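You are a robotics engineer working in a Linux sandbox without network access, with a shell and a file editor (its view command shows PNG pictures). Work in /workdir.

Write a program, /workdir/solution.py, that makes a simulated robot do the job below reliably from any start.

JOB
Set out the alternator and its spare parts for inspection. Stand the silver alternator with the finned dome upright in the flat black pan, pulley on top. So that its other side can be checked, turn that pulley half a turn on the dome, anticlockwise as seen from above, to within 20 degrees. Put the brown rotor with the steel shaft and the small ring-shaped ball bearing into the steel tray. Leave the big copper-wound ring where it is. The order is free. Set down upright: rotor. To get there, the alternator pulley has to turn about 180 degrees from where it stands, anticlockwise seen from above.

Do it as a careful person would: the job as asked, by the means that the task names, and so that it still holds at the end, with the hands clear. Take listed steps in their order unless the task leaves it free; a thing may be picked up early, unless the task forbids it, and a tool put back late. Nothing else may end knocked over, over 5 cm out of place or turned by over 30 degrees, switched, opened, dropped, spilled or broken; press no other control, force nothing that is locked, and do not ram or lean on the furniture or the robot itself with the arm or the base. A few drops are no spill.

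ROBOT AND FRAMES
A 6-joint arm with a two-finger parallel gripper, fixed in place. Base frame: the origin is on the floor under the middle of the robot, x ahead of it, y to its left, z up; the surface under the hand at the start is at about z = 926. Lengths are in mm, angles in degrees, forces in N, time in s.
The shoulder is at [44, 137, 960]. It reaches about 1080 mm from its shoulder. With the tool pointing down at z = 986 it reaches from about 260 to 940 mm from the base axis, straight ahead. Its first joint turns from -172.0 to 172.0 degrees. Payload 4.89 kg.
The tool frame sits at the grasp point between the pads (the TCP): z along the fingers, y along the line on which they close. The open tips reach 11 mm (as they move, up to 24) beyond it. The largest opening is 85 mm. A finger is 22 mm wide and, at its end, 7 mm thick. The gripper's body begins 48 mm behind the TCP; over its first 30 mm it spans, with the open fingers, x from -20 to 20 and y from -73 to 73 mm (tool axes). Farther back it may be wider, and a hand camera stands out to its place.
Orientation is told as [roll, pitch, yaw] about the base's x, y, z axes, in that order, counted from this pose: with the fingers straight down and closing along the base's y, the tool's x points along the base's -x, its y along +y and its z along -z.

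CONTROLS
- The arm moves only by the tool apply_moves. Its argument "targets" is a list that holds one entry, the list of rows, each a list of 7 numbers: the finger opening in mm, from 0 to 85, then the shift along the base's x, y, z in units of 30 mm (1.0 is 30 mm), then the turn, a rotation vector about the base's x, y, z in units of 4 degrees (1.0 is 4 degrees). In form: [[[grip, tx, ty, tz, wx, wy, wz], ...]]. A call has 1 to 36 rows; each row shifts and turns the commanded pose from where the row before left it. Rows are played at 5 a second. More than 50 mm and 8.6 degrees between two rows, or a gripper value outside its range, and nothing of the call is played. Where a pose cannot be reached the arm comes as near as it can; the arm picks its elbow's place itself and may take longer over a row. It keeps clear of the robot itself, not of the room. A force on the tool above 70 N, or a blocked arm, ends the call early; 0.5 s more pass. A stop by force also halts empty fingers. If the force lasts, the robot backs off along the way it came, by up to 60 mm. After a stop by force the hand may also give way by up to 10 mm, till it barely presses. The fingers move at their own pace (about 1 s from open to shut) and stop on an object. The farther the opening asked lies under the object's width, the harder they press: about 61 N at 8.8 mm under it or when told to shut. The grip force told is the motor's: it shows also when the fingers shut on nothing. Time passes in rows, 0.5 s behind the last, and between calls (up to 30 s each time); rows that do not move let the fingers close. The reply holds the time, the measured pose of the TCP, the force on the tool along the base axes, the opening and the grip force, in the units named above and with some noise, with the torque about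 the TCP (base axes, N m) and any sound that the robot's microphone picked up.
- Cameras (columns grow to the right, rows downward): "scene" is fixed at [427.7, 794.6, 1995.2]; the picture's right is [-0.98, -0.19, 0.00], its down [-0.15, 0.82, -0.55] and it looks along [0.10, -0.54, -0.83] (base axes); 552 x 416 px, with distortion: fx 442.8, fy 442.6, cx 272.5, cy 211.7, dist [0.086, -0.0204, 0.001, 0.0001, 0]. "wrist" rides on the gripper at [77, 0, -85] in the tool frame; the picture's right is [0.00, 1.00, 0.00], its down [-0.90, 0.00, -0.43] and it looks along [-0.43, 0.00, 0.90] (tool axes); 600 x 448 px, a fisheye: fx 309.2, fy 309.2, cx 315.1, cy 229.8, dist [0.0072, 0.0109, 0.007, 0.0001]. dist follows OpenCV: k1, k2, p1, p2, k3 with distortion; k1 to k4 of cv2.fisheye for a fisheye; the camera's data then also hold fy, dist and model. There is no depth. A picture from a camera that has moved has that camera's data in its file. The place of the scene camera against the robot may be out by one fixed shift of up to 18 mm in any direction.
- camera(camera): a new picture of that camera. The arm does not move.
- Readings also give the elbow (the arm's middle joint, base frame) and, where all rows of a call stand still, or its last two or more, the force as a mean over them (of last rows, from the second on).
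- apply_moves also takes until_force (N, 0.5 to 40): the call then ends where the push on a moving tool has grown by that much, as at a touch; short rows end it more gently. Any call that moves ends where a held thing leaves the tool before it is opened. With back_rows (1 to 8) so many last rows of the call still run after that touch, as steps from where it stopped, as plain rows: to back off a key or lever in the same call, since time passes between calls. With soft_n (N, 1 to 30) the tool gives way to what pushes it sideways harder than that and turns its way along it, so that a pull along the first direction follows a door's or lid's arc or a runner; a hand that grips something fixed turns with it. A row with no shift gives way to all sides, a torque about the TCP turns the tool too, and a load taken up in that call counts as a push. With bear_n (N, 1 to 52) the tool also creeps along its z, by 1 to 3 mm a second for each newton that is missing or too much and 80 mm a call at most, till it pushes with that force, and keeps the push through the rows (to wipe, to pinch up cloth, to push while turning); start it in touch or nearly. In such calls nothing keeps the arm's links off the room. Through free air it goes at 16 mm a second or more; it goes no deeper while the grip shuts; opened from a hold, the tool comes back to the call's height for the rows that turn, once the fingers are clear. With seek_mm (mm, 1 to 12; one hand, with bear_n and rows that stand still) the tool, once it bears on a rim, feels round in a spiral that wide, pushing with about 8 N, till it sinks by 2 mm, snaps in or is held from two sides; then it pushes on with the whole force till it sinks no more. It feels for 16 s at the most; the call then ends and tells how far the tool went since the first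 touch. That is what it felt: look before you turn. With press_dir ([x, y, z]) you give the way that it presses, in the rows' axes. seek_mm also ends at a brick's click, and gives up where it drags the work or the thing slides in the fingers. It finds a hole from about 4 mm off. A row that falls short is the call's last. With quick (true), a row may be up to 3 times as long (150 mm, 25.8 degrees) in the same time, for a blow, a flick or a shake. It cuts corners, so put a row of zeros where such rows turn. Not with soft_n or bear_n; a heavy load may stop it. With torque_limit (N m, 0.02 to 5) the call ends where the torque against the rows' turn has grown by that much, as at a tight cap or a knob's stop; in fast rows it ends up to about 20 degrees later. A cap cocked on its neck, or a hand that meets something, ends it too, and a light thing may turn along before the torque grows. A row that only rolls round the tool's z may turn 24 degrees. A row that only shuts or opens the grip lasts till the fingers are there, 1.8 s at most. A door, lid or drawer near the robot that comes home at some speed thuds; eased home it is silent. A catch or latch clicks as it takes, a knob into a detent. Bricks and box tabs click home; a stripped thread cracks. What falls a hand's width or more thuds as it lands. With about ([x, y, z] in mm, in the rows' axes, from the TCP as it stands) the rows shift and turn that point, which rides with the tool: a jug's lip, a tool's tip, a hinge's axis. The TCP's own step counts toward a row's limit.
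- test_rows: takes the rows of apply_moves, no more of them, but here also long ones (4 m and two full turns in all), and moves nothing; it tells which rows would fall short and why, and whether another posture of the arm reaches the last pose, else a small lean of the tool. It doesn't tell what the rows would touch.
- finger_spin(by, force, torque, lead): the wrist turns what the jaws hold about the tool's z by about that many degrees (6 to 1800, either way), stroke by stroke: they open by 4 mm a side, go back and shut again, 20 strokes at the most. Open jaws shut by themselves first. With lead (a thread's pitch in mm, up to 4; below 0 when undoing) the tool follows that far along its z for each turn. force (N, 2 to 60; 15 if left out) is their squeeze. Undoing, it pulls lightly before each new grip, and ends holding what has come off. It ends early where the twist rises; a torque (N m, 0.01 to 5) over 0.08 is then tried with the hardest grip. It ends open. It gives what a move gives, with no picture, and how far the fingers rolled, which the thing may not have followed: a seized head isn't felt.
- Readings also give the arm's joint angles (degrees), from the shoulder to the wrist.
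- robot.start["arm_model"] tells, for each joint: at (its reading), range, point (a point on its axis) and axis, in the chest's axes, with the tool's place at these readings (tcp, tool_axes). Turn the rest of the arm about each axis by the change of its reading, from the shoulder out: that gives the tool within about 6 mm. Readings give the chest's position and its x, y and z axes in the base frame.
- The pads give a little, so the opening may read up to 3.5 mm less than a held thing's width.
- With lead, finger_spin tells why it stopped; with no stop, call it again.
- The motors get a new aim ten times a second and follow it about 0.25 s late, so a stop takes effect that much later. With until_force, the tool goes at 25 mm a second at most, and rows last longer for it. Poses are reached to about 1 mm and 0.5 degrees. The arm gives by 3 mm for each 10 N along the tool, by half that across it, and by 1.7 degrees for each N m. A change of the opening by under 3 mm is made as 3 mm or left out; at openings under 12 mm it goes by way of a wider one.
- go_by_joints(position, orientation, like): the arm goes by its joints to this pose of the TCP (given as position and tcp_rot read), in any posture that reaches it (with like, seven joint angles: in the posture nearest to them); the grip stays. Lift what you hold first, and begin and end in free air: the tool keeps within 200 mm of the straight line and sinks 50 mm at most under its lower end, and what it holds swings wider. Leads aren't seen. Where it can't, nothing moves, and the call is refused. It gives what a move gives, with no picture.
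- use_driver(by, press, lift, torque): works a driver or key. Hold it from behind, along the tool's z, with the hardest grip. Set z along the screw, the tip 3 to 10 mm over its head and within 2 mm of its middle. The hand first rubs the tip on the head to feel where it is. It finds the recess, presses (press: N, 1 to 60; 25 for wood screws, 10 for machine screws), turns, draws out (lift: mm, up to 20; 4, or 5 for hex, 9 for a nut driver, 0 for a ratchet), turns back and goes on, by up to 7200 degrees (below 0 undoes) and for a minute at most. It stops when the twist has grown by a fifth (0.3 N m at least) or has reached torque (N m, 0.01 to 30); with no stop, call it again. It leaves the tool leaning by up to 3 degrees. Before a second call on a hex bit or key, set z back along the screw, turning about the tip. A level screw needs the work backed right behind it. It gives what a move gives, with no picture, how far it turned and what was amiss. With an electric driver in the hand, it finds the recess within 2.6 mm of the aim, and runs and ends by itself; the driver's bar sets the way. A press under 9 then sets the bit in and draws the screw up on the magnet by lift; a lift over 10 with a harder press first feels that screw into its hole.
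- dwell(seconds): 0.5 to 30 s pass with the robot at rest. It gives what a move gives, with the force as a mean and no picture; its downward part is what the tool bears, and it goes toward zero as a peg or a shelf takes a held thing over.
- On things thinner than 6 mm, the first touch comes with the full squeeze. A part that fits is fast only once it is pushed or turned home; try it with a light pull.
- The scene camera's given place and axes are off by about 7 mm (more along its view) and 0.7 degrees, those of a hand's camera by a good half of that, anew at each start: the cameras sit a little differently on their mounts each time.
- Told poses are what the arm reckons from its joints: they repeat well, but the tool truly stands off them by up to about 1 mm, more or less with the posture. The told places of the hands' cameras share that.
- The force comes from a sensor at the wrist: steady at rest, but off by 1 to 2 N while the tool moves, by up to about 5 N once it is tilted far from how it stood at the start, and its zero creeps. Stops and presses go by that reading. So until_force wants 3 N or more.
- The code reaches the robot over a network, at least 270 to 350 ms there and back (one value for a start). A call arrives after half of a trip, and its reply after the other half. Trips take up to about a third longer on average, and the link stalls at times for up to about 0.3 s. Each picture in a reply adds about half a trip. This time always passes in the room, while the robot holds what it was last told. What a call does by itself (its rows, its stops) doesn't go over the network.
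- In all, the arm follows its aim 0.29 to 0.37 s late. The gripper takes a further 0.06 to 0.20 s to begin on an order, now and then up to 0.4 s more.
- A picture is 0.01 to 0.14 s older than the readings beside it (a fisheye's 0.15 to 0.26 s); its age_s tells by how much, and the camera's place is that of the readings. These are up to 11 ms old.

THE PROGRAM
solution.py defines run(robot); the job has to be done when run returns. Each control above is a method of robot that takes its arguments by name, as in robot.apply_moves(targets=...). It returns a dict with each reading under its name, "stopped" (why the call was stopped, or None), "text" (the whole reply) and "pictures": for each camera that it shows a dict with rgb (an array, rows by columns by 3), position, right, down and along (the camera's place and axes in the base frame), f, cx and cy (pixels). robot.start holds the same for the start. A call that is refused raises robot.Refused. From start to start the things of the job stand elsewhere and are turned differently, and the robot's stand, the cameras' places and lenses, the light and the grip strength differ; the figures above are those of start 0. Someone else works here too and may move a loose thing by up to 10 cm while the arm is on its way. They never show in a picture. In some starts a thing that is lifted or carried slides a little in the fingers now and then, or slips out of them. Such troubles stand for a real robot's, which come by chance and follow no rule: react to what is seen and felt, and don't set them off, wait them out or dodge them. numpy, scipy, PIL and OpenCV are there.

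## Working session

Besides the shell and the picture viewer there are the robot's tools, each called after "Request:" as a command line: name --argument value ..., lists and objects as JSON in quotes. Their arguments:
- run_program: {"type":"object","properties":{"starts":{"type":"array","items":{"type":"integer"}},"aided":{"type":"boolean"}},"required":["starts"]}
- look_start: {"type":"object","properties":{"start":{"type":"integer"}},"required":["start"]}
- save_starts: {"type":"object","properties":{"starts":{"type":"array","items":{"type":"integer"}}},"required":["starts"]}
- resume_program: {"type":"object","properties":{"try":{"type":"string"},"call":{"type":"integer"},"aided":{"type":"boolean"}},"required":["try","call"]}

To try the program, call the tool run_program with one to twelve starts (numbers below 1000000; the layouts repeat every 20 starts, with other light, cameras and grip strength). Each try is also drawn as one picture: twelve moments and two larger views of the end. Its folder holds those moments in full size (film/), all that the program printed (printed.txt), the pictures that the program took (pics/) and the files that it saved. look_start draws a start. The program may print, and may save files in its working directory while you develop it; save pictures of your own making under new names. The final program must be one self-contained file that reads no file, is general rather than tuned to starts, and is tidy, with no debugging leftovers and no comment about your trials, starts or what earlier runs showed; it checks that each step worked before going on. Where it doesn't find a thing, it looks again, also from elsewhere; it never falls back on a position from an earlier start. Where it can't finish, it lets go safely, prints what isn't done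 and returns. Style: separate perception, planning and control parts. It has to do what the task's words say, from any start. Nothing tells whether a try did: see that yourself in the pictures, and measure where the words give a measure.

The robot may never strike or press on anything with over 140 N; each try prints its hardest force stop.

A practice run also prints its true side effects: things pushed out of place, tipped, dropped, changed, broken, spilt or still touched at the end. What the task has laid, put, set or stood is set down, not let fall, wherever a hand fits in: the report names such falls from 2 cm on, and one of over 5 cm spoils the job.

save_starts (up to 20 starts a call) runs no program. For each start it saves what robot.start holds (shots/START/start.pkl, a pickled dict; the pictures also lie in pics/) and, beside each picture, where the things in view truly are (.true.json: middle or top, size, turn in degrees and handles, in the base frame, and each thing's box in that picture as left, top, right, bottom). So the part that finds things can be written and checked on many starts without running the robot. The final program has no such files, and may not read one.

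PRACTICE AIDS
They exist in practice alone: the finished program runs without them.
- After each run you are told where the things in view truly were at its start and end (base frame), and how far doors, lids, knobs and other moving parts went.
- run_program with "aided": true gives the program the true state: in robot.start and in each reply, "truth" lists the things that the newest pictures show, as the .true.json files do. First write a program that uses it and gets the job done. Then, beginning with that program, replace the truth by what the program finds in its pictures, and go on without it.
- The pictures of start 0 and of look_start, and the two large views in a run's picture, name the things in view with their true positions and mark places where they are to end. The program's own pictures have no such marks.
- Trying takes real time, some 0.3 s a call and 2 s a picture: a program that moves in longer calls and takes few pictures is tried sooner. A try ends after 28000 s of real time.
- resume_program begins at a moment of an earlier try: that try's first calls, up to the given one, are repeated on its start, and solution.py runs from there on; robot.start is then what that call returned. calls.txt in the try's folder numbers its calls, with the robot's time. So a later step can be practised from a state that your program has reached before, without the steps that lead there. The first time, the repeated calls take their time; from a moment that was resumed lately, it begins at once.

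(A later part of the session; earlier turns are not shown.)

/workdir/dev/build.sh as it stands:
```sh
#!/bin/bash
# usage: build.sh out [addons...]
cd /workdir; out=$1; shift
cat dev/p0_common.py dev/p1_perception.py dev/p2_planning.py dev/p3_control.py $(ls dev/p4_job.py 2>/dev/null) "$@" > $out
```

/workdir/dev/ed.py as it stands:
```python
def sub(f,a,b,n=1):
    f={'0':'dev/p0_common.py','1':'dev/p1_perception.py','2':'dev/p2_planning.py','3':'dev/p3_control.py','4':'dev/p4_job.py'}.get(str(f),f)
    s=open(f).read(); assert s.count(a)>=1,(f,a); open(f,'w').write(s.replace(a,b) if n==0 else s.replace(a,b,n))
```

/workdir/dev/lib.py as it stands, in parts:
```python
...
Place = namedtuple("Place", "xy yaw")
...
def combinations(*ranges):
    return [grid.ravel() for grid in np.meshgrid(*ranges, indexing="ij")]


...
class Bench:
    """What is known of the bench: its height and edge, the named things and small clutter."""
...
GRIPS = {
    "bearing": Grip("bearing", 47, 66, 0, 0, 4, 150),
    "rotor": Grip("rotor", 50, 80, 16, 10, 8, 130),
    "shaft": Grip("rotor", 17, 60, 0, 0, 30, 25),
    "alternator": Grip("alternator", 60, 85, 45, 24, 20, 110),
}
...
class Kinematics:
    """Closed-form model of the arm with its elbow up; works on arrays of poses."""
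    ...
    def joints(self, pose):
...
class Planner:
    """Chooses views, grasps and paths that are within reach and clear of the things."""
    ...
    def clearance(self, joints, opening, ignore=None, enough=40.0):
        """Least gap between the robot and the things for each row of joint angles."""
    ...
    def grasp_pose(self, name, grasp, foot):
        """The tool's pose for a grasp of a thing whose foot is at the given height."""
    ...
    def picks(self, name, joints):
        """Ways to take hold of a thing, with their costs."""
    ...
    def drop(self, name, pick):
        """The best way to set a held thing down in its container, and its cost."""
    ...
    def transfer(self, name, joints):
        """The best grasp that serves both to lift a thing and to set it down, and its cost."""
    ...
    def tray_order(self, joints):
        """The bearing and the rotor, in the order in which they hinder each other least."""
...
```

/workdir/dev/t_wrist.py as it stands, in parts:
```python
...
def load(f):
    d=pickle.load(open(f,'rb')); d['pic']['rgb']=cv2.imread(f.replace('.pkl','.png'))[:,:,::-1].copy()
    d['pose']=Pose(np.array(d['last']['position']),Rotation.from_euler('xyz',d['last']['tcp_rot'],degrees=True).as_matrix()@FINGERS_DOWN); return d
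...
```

```bash
cd /workdir && python - <<'EOF'
import sys; sys.path.insert(0,'dev')
from ed import sub
sub(2,'leans = np.arange(-60, 69, 2)','leans = np.r_[-60:30:2, 30:73]')
sub(2,'combinations(np.arange(-180, 180, 5), leans)','combinations(np.arange(-180, 180, 2), leans)')
EOF
dev/build.sh dev/lib.py dev/dbg.py; cat > dev/t_noise.py <<'EOF'
import sys; sys.path.insert(0,'/workdir/dev')
from lib import *
import glob
for r in sys.argv[2:]:
  d=pickle.load(open('shots/%d/start.pkl'%(int(r.split('start')[1])%20),'rb')); K=Kinematics(d)
  for k in range(int(sys.argv[1])):
    rng=np.random.default_rng(k)
    v,q=pickle.load(open(sorted(glob.glob(r+'/b*.pkl'))[0],'rb')); B=Bench(**v); B.places={n:Place(p[0]+rng.normal(0,2,2),p[1]+rng.normal(0,1)) for n,p in B.places.items()}; P=Planner(K,B)
    out=[]; t0=time.time()
    for n in P.tray_order(q)+['alternator']:
        g,c=P.transfer(n,q)
        if g is None: out+=[n,'NONE']; continue
        dr,c2=P.drop(n,g); gap=lambda g,f: P.clearance(K.joints(P.grasp_pose(n,g,f))[None],GRIPS[n].opening,n)[0].round()
        out+=['|',n[:3],round(g.heading),g.lean,'c',round(c-c2),round(c2),'gap',gap(g,B.height),gap(dr,B.height+4),'n',np.isfinite(P.picks(n,q)[1]).sum()]
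        B.places[n]=Place(dr.xy,dr.heading+90)
    print(r[-7:],*out,round(time.time()-t0),flush=True)
EOF
export OMP_NUM_THREADS=1; python dev/t_noise.py 10 runs/011_start14; ls runs | tr '\n' ' '
```

```text
start14 | bea -18 47 c 63 2 gap 11.0 17.0 n 12 | rot 31 0 c 1 1 gap 40.0 40.0 n 1138 | alt -54 31 c 31 0 gap 40.0 40.0 n 2446 3
start14 | bea -18 47 c 72 2 gap 11.0 17.0 n 9 | rot 31 0 c 1 1 gap 40.0 40.0 n 1136 | alt -54 31 c 31 0 gap 40.0 40.0 n 2424 3
start14 | bea -18 47 c 63 2 gap 12.0 17.0 n 12 | rot 32 0 c 1 1 gap 40.0 40.0 n 1140 | alt -54 30 c 30 0 gap 40.0 40.0 n 2498 3
start14 | bea -18 47 c 61 2 gap 12.0 17.0 n 20 | rot 31 0 c 1 1 gap 40.0 40.0 n 1119 | alt -54 32 c 32 0 gap 40.0 40.0 n 2325 4
start14 | bea -18 49 c 168 4 gap 1.0 16.0 n 1 | rot 30 0 c 1 2 gap 40.0 40.0 n 1111 | alt -54 31 c 31 0 gap 40.0 40.0 n 2438 2
start14 | bea -18 46 c 64 2 gap 10.0 17.0 n 16 | rot 32 0 c 1 1 gap 40.0 40.0 n 1150 | alt -54 31 c 31 0 gap 40.0 40.0 n 2390 3
start14 | bea -18 47 c 74 2 gap 11.0 17.0 n 9 | rot 31 0 c 1 1 gap 40.0 40.0 n 1138 | alt -54 31 c 31 0 gap 40.0 40.0 n 2421 3
start14 | bea -18 48 c 83 2 gap 6.0 17.0 n 8 | rot 32 0 c 1 1 gap 40.0 40.0 n 1128 | alt -54 30 c 31 0 gap 40.0 40.0 n 2476 3
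start14 | bea -18 47 c 81 2 gap 8.0 17.0 n 7 | rot 31 0 c 1 1 gap 40.0 40.0 n 1123 | alt -54 31 c 31 0 gap 40.0 40.0 n 2420 3
start14 | bea -18 47 c 86 2 gap 6.0 17.0 n 5 | rot 33 0 c 1 1 gap 40.0 40.0 n 1155 | alt -54 31 c 31 0 gap 40.0 40.0 n 2374 3
002_start0 003_start0 004_start20 004_start42 004_start65 005_start100 005_start101 005_start102 005_start103 005_start104 005_start105 005_start106 005_start107 005_start110 005_start112 005_start114 005_start117 008_start1 008_start3 009_start1 010_start0 010_start1 010_start10 010_start12 010_start17 010_start19 010_start2 010_start4 011_start11 011_start13 011_start14 011_start15 011_start16 011_start18 011_start21 011_start30 011_start32 011_start5 011_start8 011_start9 012_start1 012_start14 012_start3 012_start4 012_start6 012_start7 013_start1 013_start11 013_start14 013_start19 013_start3 013_start4 013_start6 013_start7 013_start9 
```

```bash
cd /workdir && wc -l dev/p*.py && cat dev/p0_common.py dev/p1_perception.py | head -700
```

```text
  147 dev/p0_common.py
  420 dev/p1_perception.py
  422 dev/p2_planning.py
   74 dev/p3_control.py
  445 dev/p4_job.py
   18 dev/probe_mast.py
 1526 total
"""Sets out an alternator and its spare parts for inspection.

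The bearing and the rotor go into the steel tray, the same side up as they lie. The alternator
is stood in the black pan and its pulley is turned half a turn anticlockwise on the dome.
Lengths are in mm, angles in degrees and forces in N, all in the robot's base frame.
"""
from collections import namedtuple
from contextlib import suppress
from dataclasses import dataclass, field, replace
from itertools import product

import cv2
import numpy as np
from scipy import ndimage
from scipy.spatial.transform import Rotation, Slerp

# ======================================================================================
# Geometry and the model of the bench
# ======================================================================================

UP = np.array([0.0, 0.0, 1.0])
NOMINAL_BENCH = 926.0       # as specified; the true height is found by touch
FULL_OPENING = 85.0
PAD_HALF_WIDTH = 11.0
CLOSED_TIP = 24.0           # how far the shut fingers stand beyond the TCP
FLOOR_THICKNESS = 4.0       # of the pan and the tray
WALL_THICKNESS = 6.0
PULLEY_TOP = 158.0
ROTOR_RADIUS = 44.5

Pose = namedtuple("Pose", "position axes")
Place = namedtuple("Place", "xy yaw")
# An upright prism on a rectangle (half sides) that is grown by a radius.
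Prism = namedtuple("Prism", "half radius height")

SHAPES = {
    "alternator": [Prism((0, 0), 67, 128), Prism((78, 0), 14, 122), Prism((0, 0), 30, PULLEY_TOP)],
    "rotor": [Prism((28, ROTOR_RADIUS), 0, 2 * ROTOR_RADIUS), Prism((75, 10), 0, 54)],
    "bearing": [Prism((0, 0), 24, 13)],
    "stator": [Prism((0, 0), 65, 62)],
    "pan": [Prism((200, 140), 0, 30)],
    "tray": [Prism((120, 80), 0, 40)],
}
CLUTTER = Prism((0, 0), 6, 33)
CONTAINERS = ("pan", "tray")
DESTINATION = {"bearing": "tray", "rotor": "tray", "alternator": "pan"}


def wrap(angle, period=360.0):
    return (angle + period / 2) % period - period / 2


def direction(angle):
    angle = np.radians(angle)
    return np.stack([np.cos(angle), np.sin(angle)], -1)


def bearing_of(xy):
    return np.degrees(np.arctan2(xy[..., 1], xy[..., 0]))


def turned(xy, angle):
    xy = np.asarray(xy, float)
    return xy[..., :1] * direction(angle) + xy[..., 1:] * direction(angle + 90)


def at_height(xy, z):
    xy = np.asarray(xy, float)
    return np.stack(np.broadcast_arrays(xy[..., 0], xy[..., 1], z), -1)


def length(vectors):
    return np.sqrt(np.einsum("...i,...i", vectors, vectors))


def combinations(*ranges):
    return [grid.ravel() for grid in np.meshgrid(*ranges, indexing="ij")]


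def corner_distance(a, b):
    """Signed distance from a square corner, given those from its two sides."""
    return np.hypot(np.maximum(a, 0), np.maximum(b, 0)) + np.minimum(np.maximum(a, b), 0)


def outline_distance(prism, place, xy):
    """Signed distance in plan from the outline of a prism."""
    over = np.abs(turned(xy - place.xy, -place.yaw)) - prism.half
    return corner_distance(over[..., 0], over[..., 1]) - prism.radius


def room_inside(name, place, container, container_place):
    """Gap in plan between a thing and the container's nearest wall; negative if it juts out."""
    offset = np.abs(turned(place.xy - container_place.xy, -container_place.yaw))
    along = np.abs(direction(place.yaw - container_place.yaw))
    extent = np.max([p.half[0] * along + p.half[1] * along[..., ::-1] + p.radius
                     for p in SHAPES[name]], 0)
    return (np.array(SHAPES[container][0].half) - WALL_THICKNESS - offset - extent).min(-1)


@dataclass
class Bench:
    """What is known of the bench: its height and edge, the named things and small clutter."""
    height: float = NOMINAL_BENCH
    places: dict = field(default_factory=dict)
    clutter: np.ndarray = field(default_factory=lambda: np.zeros((0, 2)))
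    corners: np.ndarray = None
    unsettled: set = field(default_factory=set)     # lifted, and not yet set down in their container

    def knows(self, *names):
        return all(name in self.places for name in names)

    def inset(self, xy):
        """How far inside the bench's edge these spots lie."""
        if self.corners is None:
            return np.full(np.shape(xy)[:-1], np.inf)
        edges = np.roll(self.corners, -1, 0) - self.corners
        inward = turned(edges, 90) / length(edges)[:, None]
        return (xy @ inward.T - (self.corners * inward).sum(-1)).min(-1)

    def is_over(self, name, xy):
        return self.knows(name) and outline_distance(SHAPES[name][0], self.places[name], xy) < 0

    def ground(self, xy):
        """Height of the surface that a part rests on at this spot."""
        return self.height + FLOOR_THICKNESS * any(self.is_over(name, xy) for name in CONTAINERS)

    def foot(self, name):
        return self.height if name in CONTAINERS else self.ground(self.places[name].xy)

    def is_home(self, name):
        container = DESTINATION[name]
        return (self.knows(name, container) and name not in self.unsettled
                and room_inside(name, self.places[name], container, self.places[container]) > -4)

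    def perch(self):
        """The direction across the pan's rim if the alternator may have fallen onto it."""
        if "alternator" not in self.unsettled:
            return None
        spots = self.places["alternator"].xy + np.array([(0, 0), (1, 0), (0, 1)])
        distance = outline_distance(SHAPES["pan"][0], self.places["pan"], spots)
        return bearing_of(distance[1:] - distance[0]) if abs(distance[0]) < 110 else None


class Setback(Exception):
    """A step did not work out; it may be tried again."""


# ======================================================================================
# Perception
# ======================================================================================

Sighting = namedtuple("Sighting", "place score")
# How a thing shows from afar: a ring of one material at some height, with paint around it.
Look = namedtuple("Look", "material height ring surround period")
LOOKS = {
    "stator": Look("copper", 60, (46, 62), (85, 110), 0),
    "pan": Look("dark", 15, (0, 130), (200, 290), 180),
    "tray": Look("sheet", 40, (0, 66), (125, 175), 180),
    "alternator": Look("steel", 110, (0, 55), (85, 125), 180),
    "rotor": Look("copper", 45, (0, 32), (65, 95), 180),
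    "bearing": Look("unpainted", 10, (14, 22), (29, 38), 0),
}


def ramp(value, low, high):
    return np.clip((value - low) / (high - low), 0, 1)


def circle(radius, count=32):
    return radius * direction(np.arange(count) * 360.0 / count)


def rectangle(half):
    ring = circle(1.0, 24)
    return half * ring / np.abs(ring).max(-1, keepdims=True)


def square_grid(half, step):
    ticks = np.arange(-round(half / step), round(half / step) + 1) * float(step)
    return np.stack(np.meshgrid(ticks, ticks), -1)


def ring_mean(plan, ring, step):
    radius = length(square_grid(ring[1] + step, step))
    kernel = ramp(radius, ring[1] + step / 2, ring[1] - step / 2)
    if ring[0]:
        kernel *= ramp(radius, ring[0] - step / 2, ring[0] + step / 2)
    return cv2.filter2D(np.nan_to_num(plan), -1, kernel / kernel.sum(),
                        borderType=cv2.BORDER_CONSTANT)


def peaks(score, grid, spacing, count):
    """The points of the grid with the highest scores, at least `spacing` apart."""
    score, found = score.copy(), []
    while len(found) < count and score.max() > 0.01:
        found.append(grid[np.unravel_index(score.argmax(), score.shape)])
        score[length(grid - found[-1]) < spacing] = 0
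    return found


class Picture:
    """A picture with its camera, split into layers that tell how much a pixel shows a material."""

    def __init__(self, data, shift=(0.0, 0.0, 0.0)):
        self.data = data
        self.position = np.array(data["position"], float) + shift
        self.axes = np.array([data["right"], data["down"], data["along"]], float)
        red, green, blue = cv2.split(cv2.GaussianBlur(np.float32(data["rgb"]), (0, 0), 0.7))
        painted = (blue > 2 * red) & (blue > 1.3 * green) & (blue > 90)
        level = float(np.median(blue[painted])) if painted.mean() > 0.02 else 200.0
        paint = ramp((blue - red) / level, 0.12, 0.5)
        copper = ramp((red - blue) / (red + blue + 25), 0.2, 0.4)
        dark = ramp(np.maximum(red, blue) / level, 0.45, 0.25) * (1 - copper)
        steel = (1 - paint) * (1 - copper) * (1 - dark)
        detail = cv2.GaussianBlur(np.abs(red - cv2.GaussianBlur(red, (0, 0), 1.5)), (0, 0), 2)
        self.layers = {"paint": paint, "unpainted": 1 - paint, "copper": copper, "dark": dark,
                       "steel": steel, "sheet": steel * ramp(detail / level, 0.035, 0.012),
                       "red": red / level, "blue": blue / level}
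        self.usable = np.ones(red.shape, np.uint8)

    def pixels(self, points):
        seen = (points - self.position) @ self.axes.T
        k = self.data["dist"]
        aside = length(seen[..., :2]) + 1e-9
        if self.data["model"] == "fisheye":
            angle = np.arctan2(aside, seen[..., 2])
            bent = angle * np.polyval([k[3], k[2], k[1], k[0], 1], angle ** 2)
            x, y = seen[..., 0] * bent / aside, seen[..., 1] * bent / aside
            outside = angle > 1.08
        else:
            outside = aside > 1.4 * seen[..., 2]
            a, b = np.moveaxis(seen[..., :2] / np.maximum(seen[..., 2:], 1), -1, 0)
            r2 = a * a + b * b
            gain = np.polyval([k[4], k[1], k[0], 1], r2)
            x = a * gain + 2 * k[2] * a * b + k[3] * (r2 + 2 * a * a)
            y = b * gain + 2 * k[3] * a * b + k[2] * (r2 + 2 * b * b)
        data = self.data
        found = np.stack([data["f"] * x + data["cx"], data["fy"] * y + data["cy"]], -1)
        return np.where(outside[..., None], -10.0, found)

    def sample(self, layer, points):
        """A layer's values where these points appear; NaN where they cannot be seen."""
        where = np.float32(self.pixels(points)).reshape(-1, points.shape[-2], 2)
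        image = np.where(self.usable, self.layers[layer], np.float32(np.nan))
        values = cv2.remap(image, where, None, cv2.INTER_LINEAR, borderValue=np.nan)
        return values.reshape(points.shape[:-1])

    def hide(self, points, margin=1):
        """Leaves out the part of the picture that the hull of these points covers."""
        where = self.pixels(points).reshape(-1, 2)
        where = where[(where != -10.0).any(-1)]
        if len(where):
            hull = cv2.convexHull(np.int32(np.round(where)))
            cv2.fillConvexPoly(self.usable, hull, 0)
            cv2.polylines(self.usable, [hull], True, 0, 2 * margin)

    def cast(self, points, z):
        """Where the lines of sight through these points meet the level z."""
        rays = points - self.position
        return self.position[:2] + rays[..., :2] * (z - self.position[2]) / rays[..., 2:]


def convex_parts(name):
    """A thing's visible form as convex sets of points, from the middle of its foot."""
    def upright(outline, *heights):
        return np.vstack([at_height(outline, z) for z in heights])

    def lying(radius, *ends):
        return upright(circle(radius), *ends)[:, ::-1] + ROTOR_RADIUS * UP

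    if name == "alternator":
        return [upright(circle(63), 0, 97), upright(circle(29), 128, PULLEY_TOP),
                np.vstack([upright(circle(65), 97), upright(circle(32), 128)]),
                upright(rectangle((90, 12)), 88, 114)]
    if name == "rotor":
        return [lying(43, -26, 26), lying(7.5, -75, 75)]
    if name == "rotor windings":
        return [lying(41, -25, 25), lying(9.5, -62, -40)]
    prism = SHAPES[name][0]
    if name == "tray":      # its outer walls mirror the bench, so only the opening stands out
        return [upright(rectangle(prism.half), prism.height)]
    outline = circle(prism.radius) if prism.radius else rectangle(prism.half)
    return [upright(outline, 0, prism.height)]


def placed_parts(name, place, foot):
    return [at_height(place.xy + turned(part[:, :2], place.yaw), foot + part[:, 2])
            for part in convex_parts(name)]


def solid_parts(name, place, foot):
    """The placed parts of a thing, including what does not stand out from the bench."""
    parts = placed_parts(name, place, foot)
    if name == "tray":
        return [np.vstack([parts[0], at_height(parts[0][:, :2], foot)])]
    return parts


def hand_parts(opening):
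    """Convex sets of points in the tool frame that cover what the camera sees of the gripper."""
    tip, pad = tip_reach(opening), opening / 2
    boxes = [((-12, 12), (pad - 0.5, pad + 9), (tip - 40, tip + 0.5)),
             ((-12, 12), (pad, pad + 13), (tip - 40, tip - 8)),
             ((-20, 20), (pad - 4, pad + 32), (tip - 60, tip - 36)),
             ((-20, 20), (pad / 2, pad + 34), (-80, tip - 50)),
             ((-20, 24), (0, 45), (-80, -50))]
    boxes = [np.stack(combinations(*(np.linspace(*ends, 5) for ends in box)), -1) for box in boxes]
    return boxes + [box * (1, -1, 1) for box in boxes]


def silhouette(picture, name, place, foot, level, count=64):
    """Points and outward normals along a thing's silhouette, cast onto a level."""
    hulls = []
    for part in placed_parts(name, place, foot):
        corners = cv2.convexHull(np.float32(picture.cast(part, level) - place.xy))
        corners = cv2.approxPolyDP(corners, 0.02, True)[:, 0]
        edges = np.roll(corners, -1, 0) - corners
        hulls.append((corners, edges, edges[:, ::-1] * (1, -1) / length(edges)[:, None]))
    spacing = sum(length(edges).sum() for _, edges, _ in hulls) / count
    points, normals = [], []
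    for corners, edges, outward in hulls:
        run = np.concatenate([[0], np.cumsum(length(edges))])
        index = np.interp(np.arange(spacing / 2, run[-1] - 1e-3, spacing), run, np.arange(len(run)))
        edge = index.astype(int)
        along = corners[edge] + (index - edge)[:, None] * edges[edge]
        free = np.all([((along[:, None] - c) * n).sum(-1).max(1) > -0.1 for c, _, n in hulls], 0)
        points.append(along[free])
        normals.append(outward[edge][free])
    return place.xy + np.vstack(points), np.vstack(normals)


def edge_steps(picture, layer, outline, level, shifts, band):
    """How much a layer falls from inside to outside at each point of a shifted outline."""
    points, normals = outline
    here, outward, along = (picture.pixels(at_height(points + offset, level))
                            for offset in (0, normals, turned(normals, 90)))
    a, b = outward - here, along - here
    pixel = length(b) / np.maximum(np.abs(a[:, 0] * b[:, 1] - a[:, 1] * b[:, 0]), 1e-3)
    across = np.maximum(band, 2 * pixel)[:, None] * normals
    inner, outer = (picture.sample(layer, at_height(points + shifts + offset, level))
                    for offset in (-across, across))
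    return np.nan_to_num(inner - outer)


def fit_outline(picture, cues, guess, foot, height, reach, swing):
    """Shifts and turns a thing's silhouette until it lies on the edge of its material.

    `cues` pairs forms with layers. The score is the share of the outline that shows such an edge.
    """
    level, best = foot + height, Sighting(guess, 0.0)
    pixel = length(picture.position - at_height(guess.xy, level)) / picture.data["f"]
    turn_step = min(15.0, swing / 2)
    while reach > pixel:
        step, centre = reach / 5, best.place
        shifts = square_grid(reach, step).reshape(-1, 1, 2)
        turns = np.arange(-swing, swing + 1e-6, turn_step) if swing else np.zeros(1)
        options = []
        for yaw in centre.yaw + turns:
            score = 0.0
            for form, layer in cues:
                outline = silhouette(picture, form, Place(centre.xy, yaw), foot, level)
                score = score + edge_steps(picture, layer, outline, level, shifts, step).mean(-1)
            options.append(Sighting(Place(centre.xy + shifts[score.argmax(), 0], yaw), score.max()))
        best = max(options, key=lambda option: option.score)
        reach, swing, turn_step = reach / 2.2, turn_step, turn_step / 2
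    return best


def enclosure(picture, name, place, foot):
    """How well paint borders a thing's silhouette all round; one or two sides count for little."""
    level = foot + LOOKS[name].height
    outline = silhouette(picture, name, place, foot, level, 128)
    steps = edge_steps(picture, "unpainted", outline, level, 0.0, LOOKS[name].ring[1] / 7)
    facing = (direction(place.yaw + np.arange(0, 360, 90)) @ outline[1].T).clip(0) ** 2
    return np.sort(facing @ steps / facing.sum(1)) @ (0.25, 0.45, 0.2, 0.1)


def find_bench(picture, height, centre, reach):
    """The corners of the bench top: the hull of the largest painted area in plan."""
    grid = centre + square_grid(reach, 8)
    painted = np.uint8(picture.sample("paint", at_height(grid, height)) > 0.8)
    painted = cv2.morphologyEx(painted, cv2.MORPH_OPEN, np.ones((5, 5), np.uint8))
    labels, count = ndimage.label(painted * (length(grid - centre) < reach))
    if not count:
        return None
    largest = 1 + np.bincount(labels.ravel())[1:].argmax()
    return cv2.convexHull(np.float32(grid[labels == largest]))[:, 0]


def spot_candidates(picture, name, bench, centre, reach, count=6):
    """Rough places where a thing may stand on the painted bench, the likeliest first."""
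    look = LOOKS[name]
    step = look.ring[1] / 8
    grid = centre + square_grid(reach + look.surround[1], step)
    plane = at_height(grid, bench.height + look.height)
    paint = picture.sample("paint", plane)
    material = ring_mean(picture.sample(look.material, plane), look.ring, step)
    if name == "bearing":
        material *= 0.5 + ramp(ring_mean(paint, (0, 7), step) - (1 - material), 0, 0.5)
    visible = ring_mean(np.float32(np.isfinite(paint)), look.surround, step)
    surround = ring_mean(paint, look.surround, step).clip(0) / np.maximum(visible, 0.5)
    likely = material ** 2 * surround * (length(grid - centre) < reach)
    likely[likely > 0.01] *= bench.inset(grid[likely > 0.01]) > -20
    found = []
    for xy in peaks(likely, grid, 1.5 * look.ring[1], count):
        place, _ = fit_outline(picture, [(name, "unpainted")], Place(xy, 0.0), bench.height,
                               look.height, 0.6 * look.ring[1], look.period / 2)
        cell = np.unravel_index(length(grid - place.xy).argmin(), material.shape)
        score = enclosure(picture, name, place, bench.height) * material[cell]
        found.append(Sighting(place, score * np.sqrt(surround[cell])))
    return sorted(found, key=lambda sighting: -sighting.score)


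def find_dark_ring(picture, layer, rings, level, centre, reach):
    """The best match for a dark ring between two brighter ones, given as ranges of radii."""
    def contrast(around, half, step):
        grid = around + square_grid(half + rings[2][1], step)
        plan = np.log(picture.sample(layer, at_height(grid, level)) + 0.1)
        inner, middle, outer = (ring_mean(plan, ring, step) for ring in rings)
        whole = ring_mean(np.float32(np.isnan(plan)), (0, rings[2][1]), step) < 0.01
        return (np.minimum(inner, outer) - middle) * whole * (length(grid - around) < half), grid

    best = Sighting(Place(centre, 0.0), 0.0)
    for rough in peaks(*contrast(centre, reach, 1.0), 15, 6):
        for xy in peaks(*contrast(rough, 2.0, 0.25), 15, 1):
            spokes = np.array([at_height(xy + circle(np.mean(ring)), level) for ring in rings])
            inner, middle, outer = np.log(picture.sample(layer, spokes) + 0.1)
            score = np.mean(np.minimum(inner, outer) - middle > 0.08)
            if score > best.score:
                best = Sighting(Place(xy, 0.0), score)
    return best


def measure_bearing(picture, centre, foot, reach):
    """By its dark seal between bright races or, if these look dull, against what it lies on."""
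    for layer, rings, height in (("red", ((12.5, 14.5), (16.5, 19), (21, 23)), 13),
                                 ("blue", ((5, 11), (13, 23), (25, 31)), 9)):
        found = find_dark_ring(picture, layer, rings, foot + height, centre, reach)
        if found.score > 0.6:
            return found.place
    return None


def bearing_peeps_out(picture, place, foot):
    """Tells if the bearing, which may be partly covered or in shade, still lies at its place."""
    seal, around = (picture.sample("blue", at_height(place.xy + circle(radius), foot + 13))
                    for radius in (18, 29))
    contrast = np.log((around + 0.1) / (seal + 0.1))
    contrast = contrast[np.isfinite(contrast)]
    return len(contrast) >= 8 and np.mean(contrast > 0.1) > 0.7


def measure_alternator(picture, centre, foot, reach):
    """Its axis, from the recess around the pulley's nut, and its yaw, from the two ears."""
    rings = ((0, 8), (10.5, 14), (17, 26))
    found = find_dark_ring(picture, "red", rings, foot + PULLEY_TOP, centre, reach)
    xy = found.place.xy
    dome = picture.sample("steel", at_height(xy + circle(45), foot + 112))
    if found.score * np.nan_to_num(dome).mean() ** 2 < 0.52:
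        return None
    yaws = np.arange(360.0)
    along, across = combinations(np.arange(73, 87, 2.0), np.arange(-3, 4, 1.5))

    def strip(offset):
        points = turned(np.stack([along, across + offset], -1), yaws[:, None])
        return picture.sample("red", at_height(xy + points, foot + 106)).mean(-1)

    ear = np.nan_to_num(np.minimum(strip(8) - strip(18), strip(-8) - strip(-18))).clip(0)
    both = ndimage.gaussian_filter1d(ear[:180] + ear[180:], 2, mode="wrap")
    return Place(xy, yaws[both.argmax()])


def measure_nut(picture, place, foot):
    """The angle of the pulley's hexagon nut against the ears, which repeats every 60 degrees."""
    angles = np.arange(0, 360, 3.0)
    spokes = np.arange(8.0, 10.6, 0.5)[:, None, None] * direction(place.yaw + angles)
    shade = np.nan_to_num(picture.sample("red", at_height(place.xy + spokes, foot + PULLEY_TOP)))
    return np.degrees(np.angle(shade.mean(0) @ np.exp(6j * np.radians(angles)))) / 6


def measure_rotor(picture, centre, foot, reach):
    step = 3.0
    grid = centre + square_grid(reach + 90, step)
    copper = picture.sample("copper", at_height(grid, foot + ROTOR_RADIUS))
    likely = (ring_mean(copper, (0, 40), step) - ring_mean(copper, (65, 85), step))
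    cues = [("rotor windings", "copper"), ("rotor", "unpainted")]
    found = [fit_outline(picture, cues, Place(xy, 0.0), foot, ROTOR_RADIUS, 20, 180)
             for xy in peaks(likely * (length(grid - centre) < reach), grid, 60, 2)]
    best = max(found, key=lambda sighting: sighting.score, default=None)
    return best.place if best and best.score > 0.35 else None


def fit_container(picture, name, guess, foot, reach):
    cues = [(name, "unpainted"), (name, "dark" if name == "pan" else "unpainted")]
    return fit_outline(picture, cues, guess, foot, LOOKS[name].height, reach, 0.3 * reach)


def measure_container(picture, name, guess, foot, reach):
    place, _ = fit_container(picture, name, guess, foot, reach)
    floor = place.xy + turned(0.7 * rectangle(SHAPES[name][0].half), place.yaw)
    material = picture.sample("dark" if name == "pan" else "steel", at_height(floor, foot))
    found = np.nan_to_num(material).mean() > 0.3 and enclosure(picture, name, place, foot) > 0.33
    return place if found else None


def measure(picture, name, bench, guess, reach):
    """A thing's exact place from a close picture, or None if it is not near the guess."""
    close_up = {"bearing": measure_bearing, "rotor": measure_rotor, "alternator": measure_alternator}
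    if name in close_up:
        foot = bench.ground(guess.xy)
        place = close_up[name](picture, guess.xy, foot, reach)
        if place and bench.ground(place.xy) != foot:
            place = close_up[name](picture, place.xy, bench.ground(place.xy), 15)
        if not place and name == "bearing" and bench.is_home(name):
            known = bench.places[name]
            place = known if bearing_peeps_out(picture, known, bench.foot(name)) else None
        if place and name == "alternator":      # the bearing in the tray looks much like the pulley
            behind = picture.cast(at_height(place.xy, foot + PULLEY_TOP), foot)
            place = None if bench.is_over("tray", behind) else place
        return place
    if name in CONTAINERS:
        return measure_container(picture, name, guess, bench.height, reach)
    found = spot_candidates(picture, name, bench, guess.xy, reach, count=2)
    return found[0].place if found and found[0].score > 0.25 else None


def find_clutter(picture, bench, centre, reach):
    """Spots on the bench that something small and dark stands on; hide the named things first."""
    grid = centre + square_grid(reach, 3)
    plane = at_height(grid, bench.height + 20)
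    dark = np.uint8(picture.sample("dark", plane) * picture.sample("unpainted", plane) > 0.5)
    dark = cv2.morphologyEx(dark, cv2.MORPH_OPEN, np.ones((3, 3), np.uint8))
    spots = grid[::3, ::3][dark[::3, ::3] > 0]
    return spots[(length(spots - centre) < reach) & (bench.inset(spots) > 25)]


def find_bare_spots(picture, bench, centre, reach):
    """Spots with nothing but paint for a hand's breadth around them."""
    grid = centre + square_grid(reach, 5)
    paint = picture.sample("paint", at_height(grid, bench.height))
    bare = ndimage.binary_closing(paint > 0.6)
    spots = grid[5 * ndimage.distance_transform_edt(bare) > 55]
    return spots[bench.inset(spots) > 110]


def measure_mount(data, pose, opening):
    """The hand camera's true place in the tool frame, from the light side faces of the pads."""
    low = np.array([opening / 2 + 1.5, tip_reach(opening) - 37])
    size = np.array([5.0, 34.3])
    sides = [((0, 0.1), (0, 0.9), (1, 0)), ((1, 0.1), (1, 0.9), (-1, 0)),
             ((0.2, 0), (0.8, 0), (0, 1)), ((0.2, 1), (0.8, 1), (0, -2))]
    points = low + size * np.vstack([np.linspace(a, b, 8) for a, b, _ in sides])
    inward = np.repeat([normal for _, _, normal in sides], 8, 0)
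    picture, shift = Picture(data), np.zeros(3)
    for step, count, band in ((0.8, 14, 1.0), (0.2, 6, 0.45)):
        pairs = np.insert([points + band * inward, points - band * inward], 0, PAD_HALF_WIDTH, -1)
        pairs = np.concatenate([pairs, pairs * (1, -1, 1)], 1)
        ticks = step * np.arange(-count, count + 1)
        shifts = shift + np.stack(combinations(ticks, ticks, ticks), -1)
        inner, outer = (picture.sample("red", pose.position + (side - shifts[:, None]) @ pose.axes.T)
                        for side in pairs)
        score = np.nan_to_num((inner - outer) / (inner + 0.3)).clip(0).mean(-1)
        shift = shifts[score.argmax()]
    told = (picture.position - pose.position) @ pose.axes
    return told + shift if score.max() > 0.1 else None
```

```bash
cd /workdir && cat dev/build.sh && ls runs | tail -20 && dev/build.sh solution.py dev/dbg.py dev/dbgrun.py && wc -l solution.py && python -c "import ast;ast.parse(open('solution.py').read())"
```

```text
#!/bin/bash
# usage: build.sh out [addons...]
cd /workdir; out=$1; shift
cat dev/p0_common.py dev/p1_perception.py dev/p2_planning.py dev/p3_control.py $(ls dev/p4_job.py 2>/dev/null) "$@" > $out
011_start30
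011_start32
011_start5
011_start8
011_start9
012_start1
012_start14
012_start3
012_start4
012_start6
012_start7
013_start1
013_start11
013_start14
013_start19
013_start3
013_start4
013_start6
013_start7
013_start9
1562 solution.py
```

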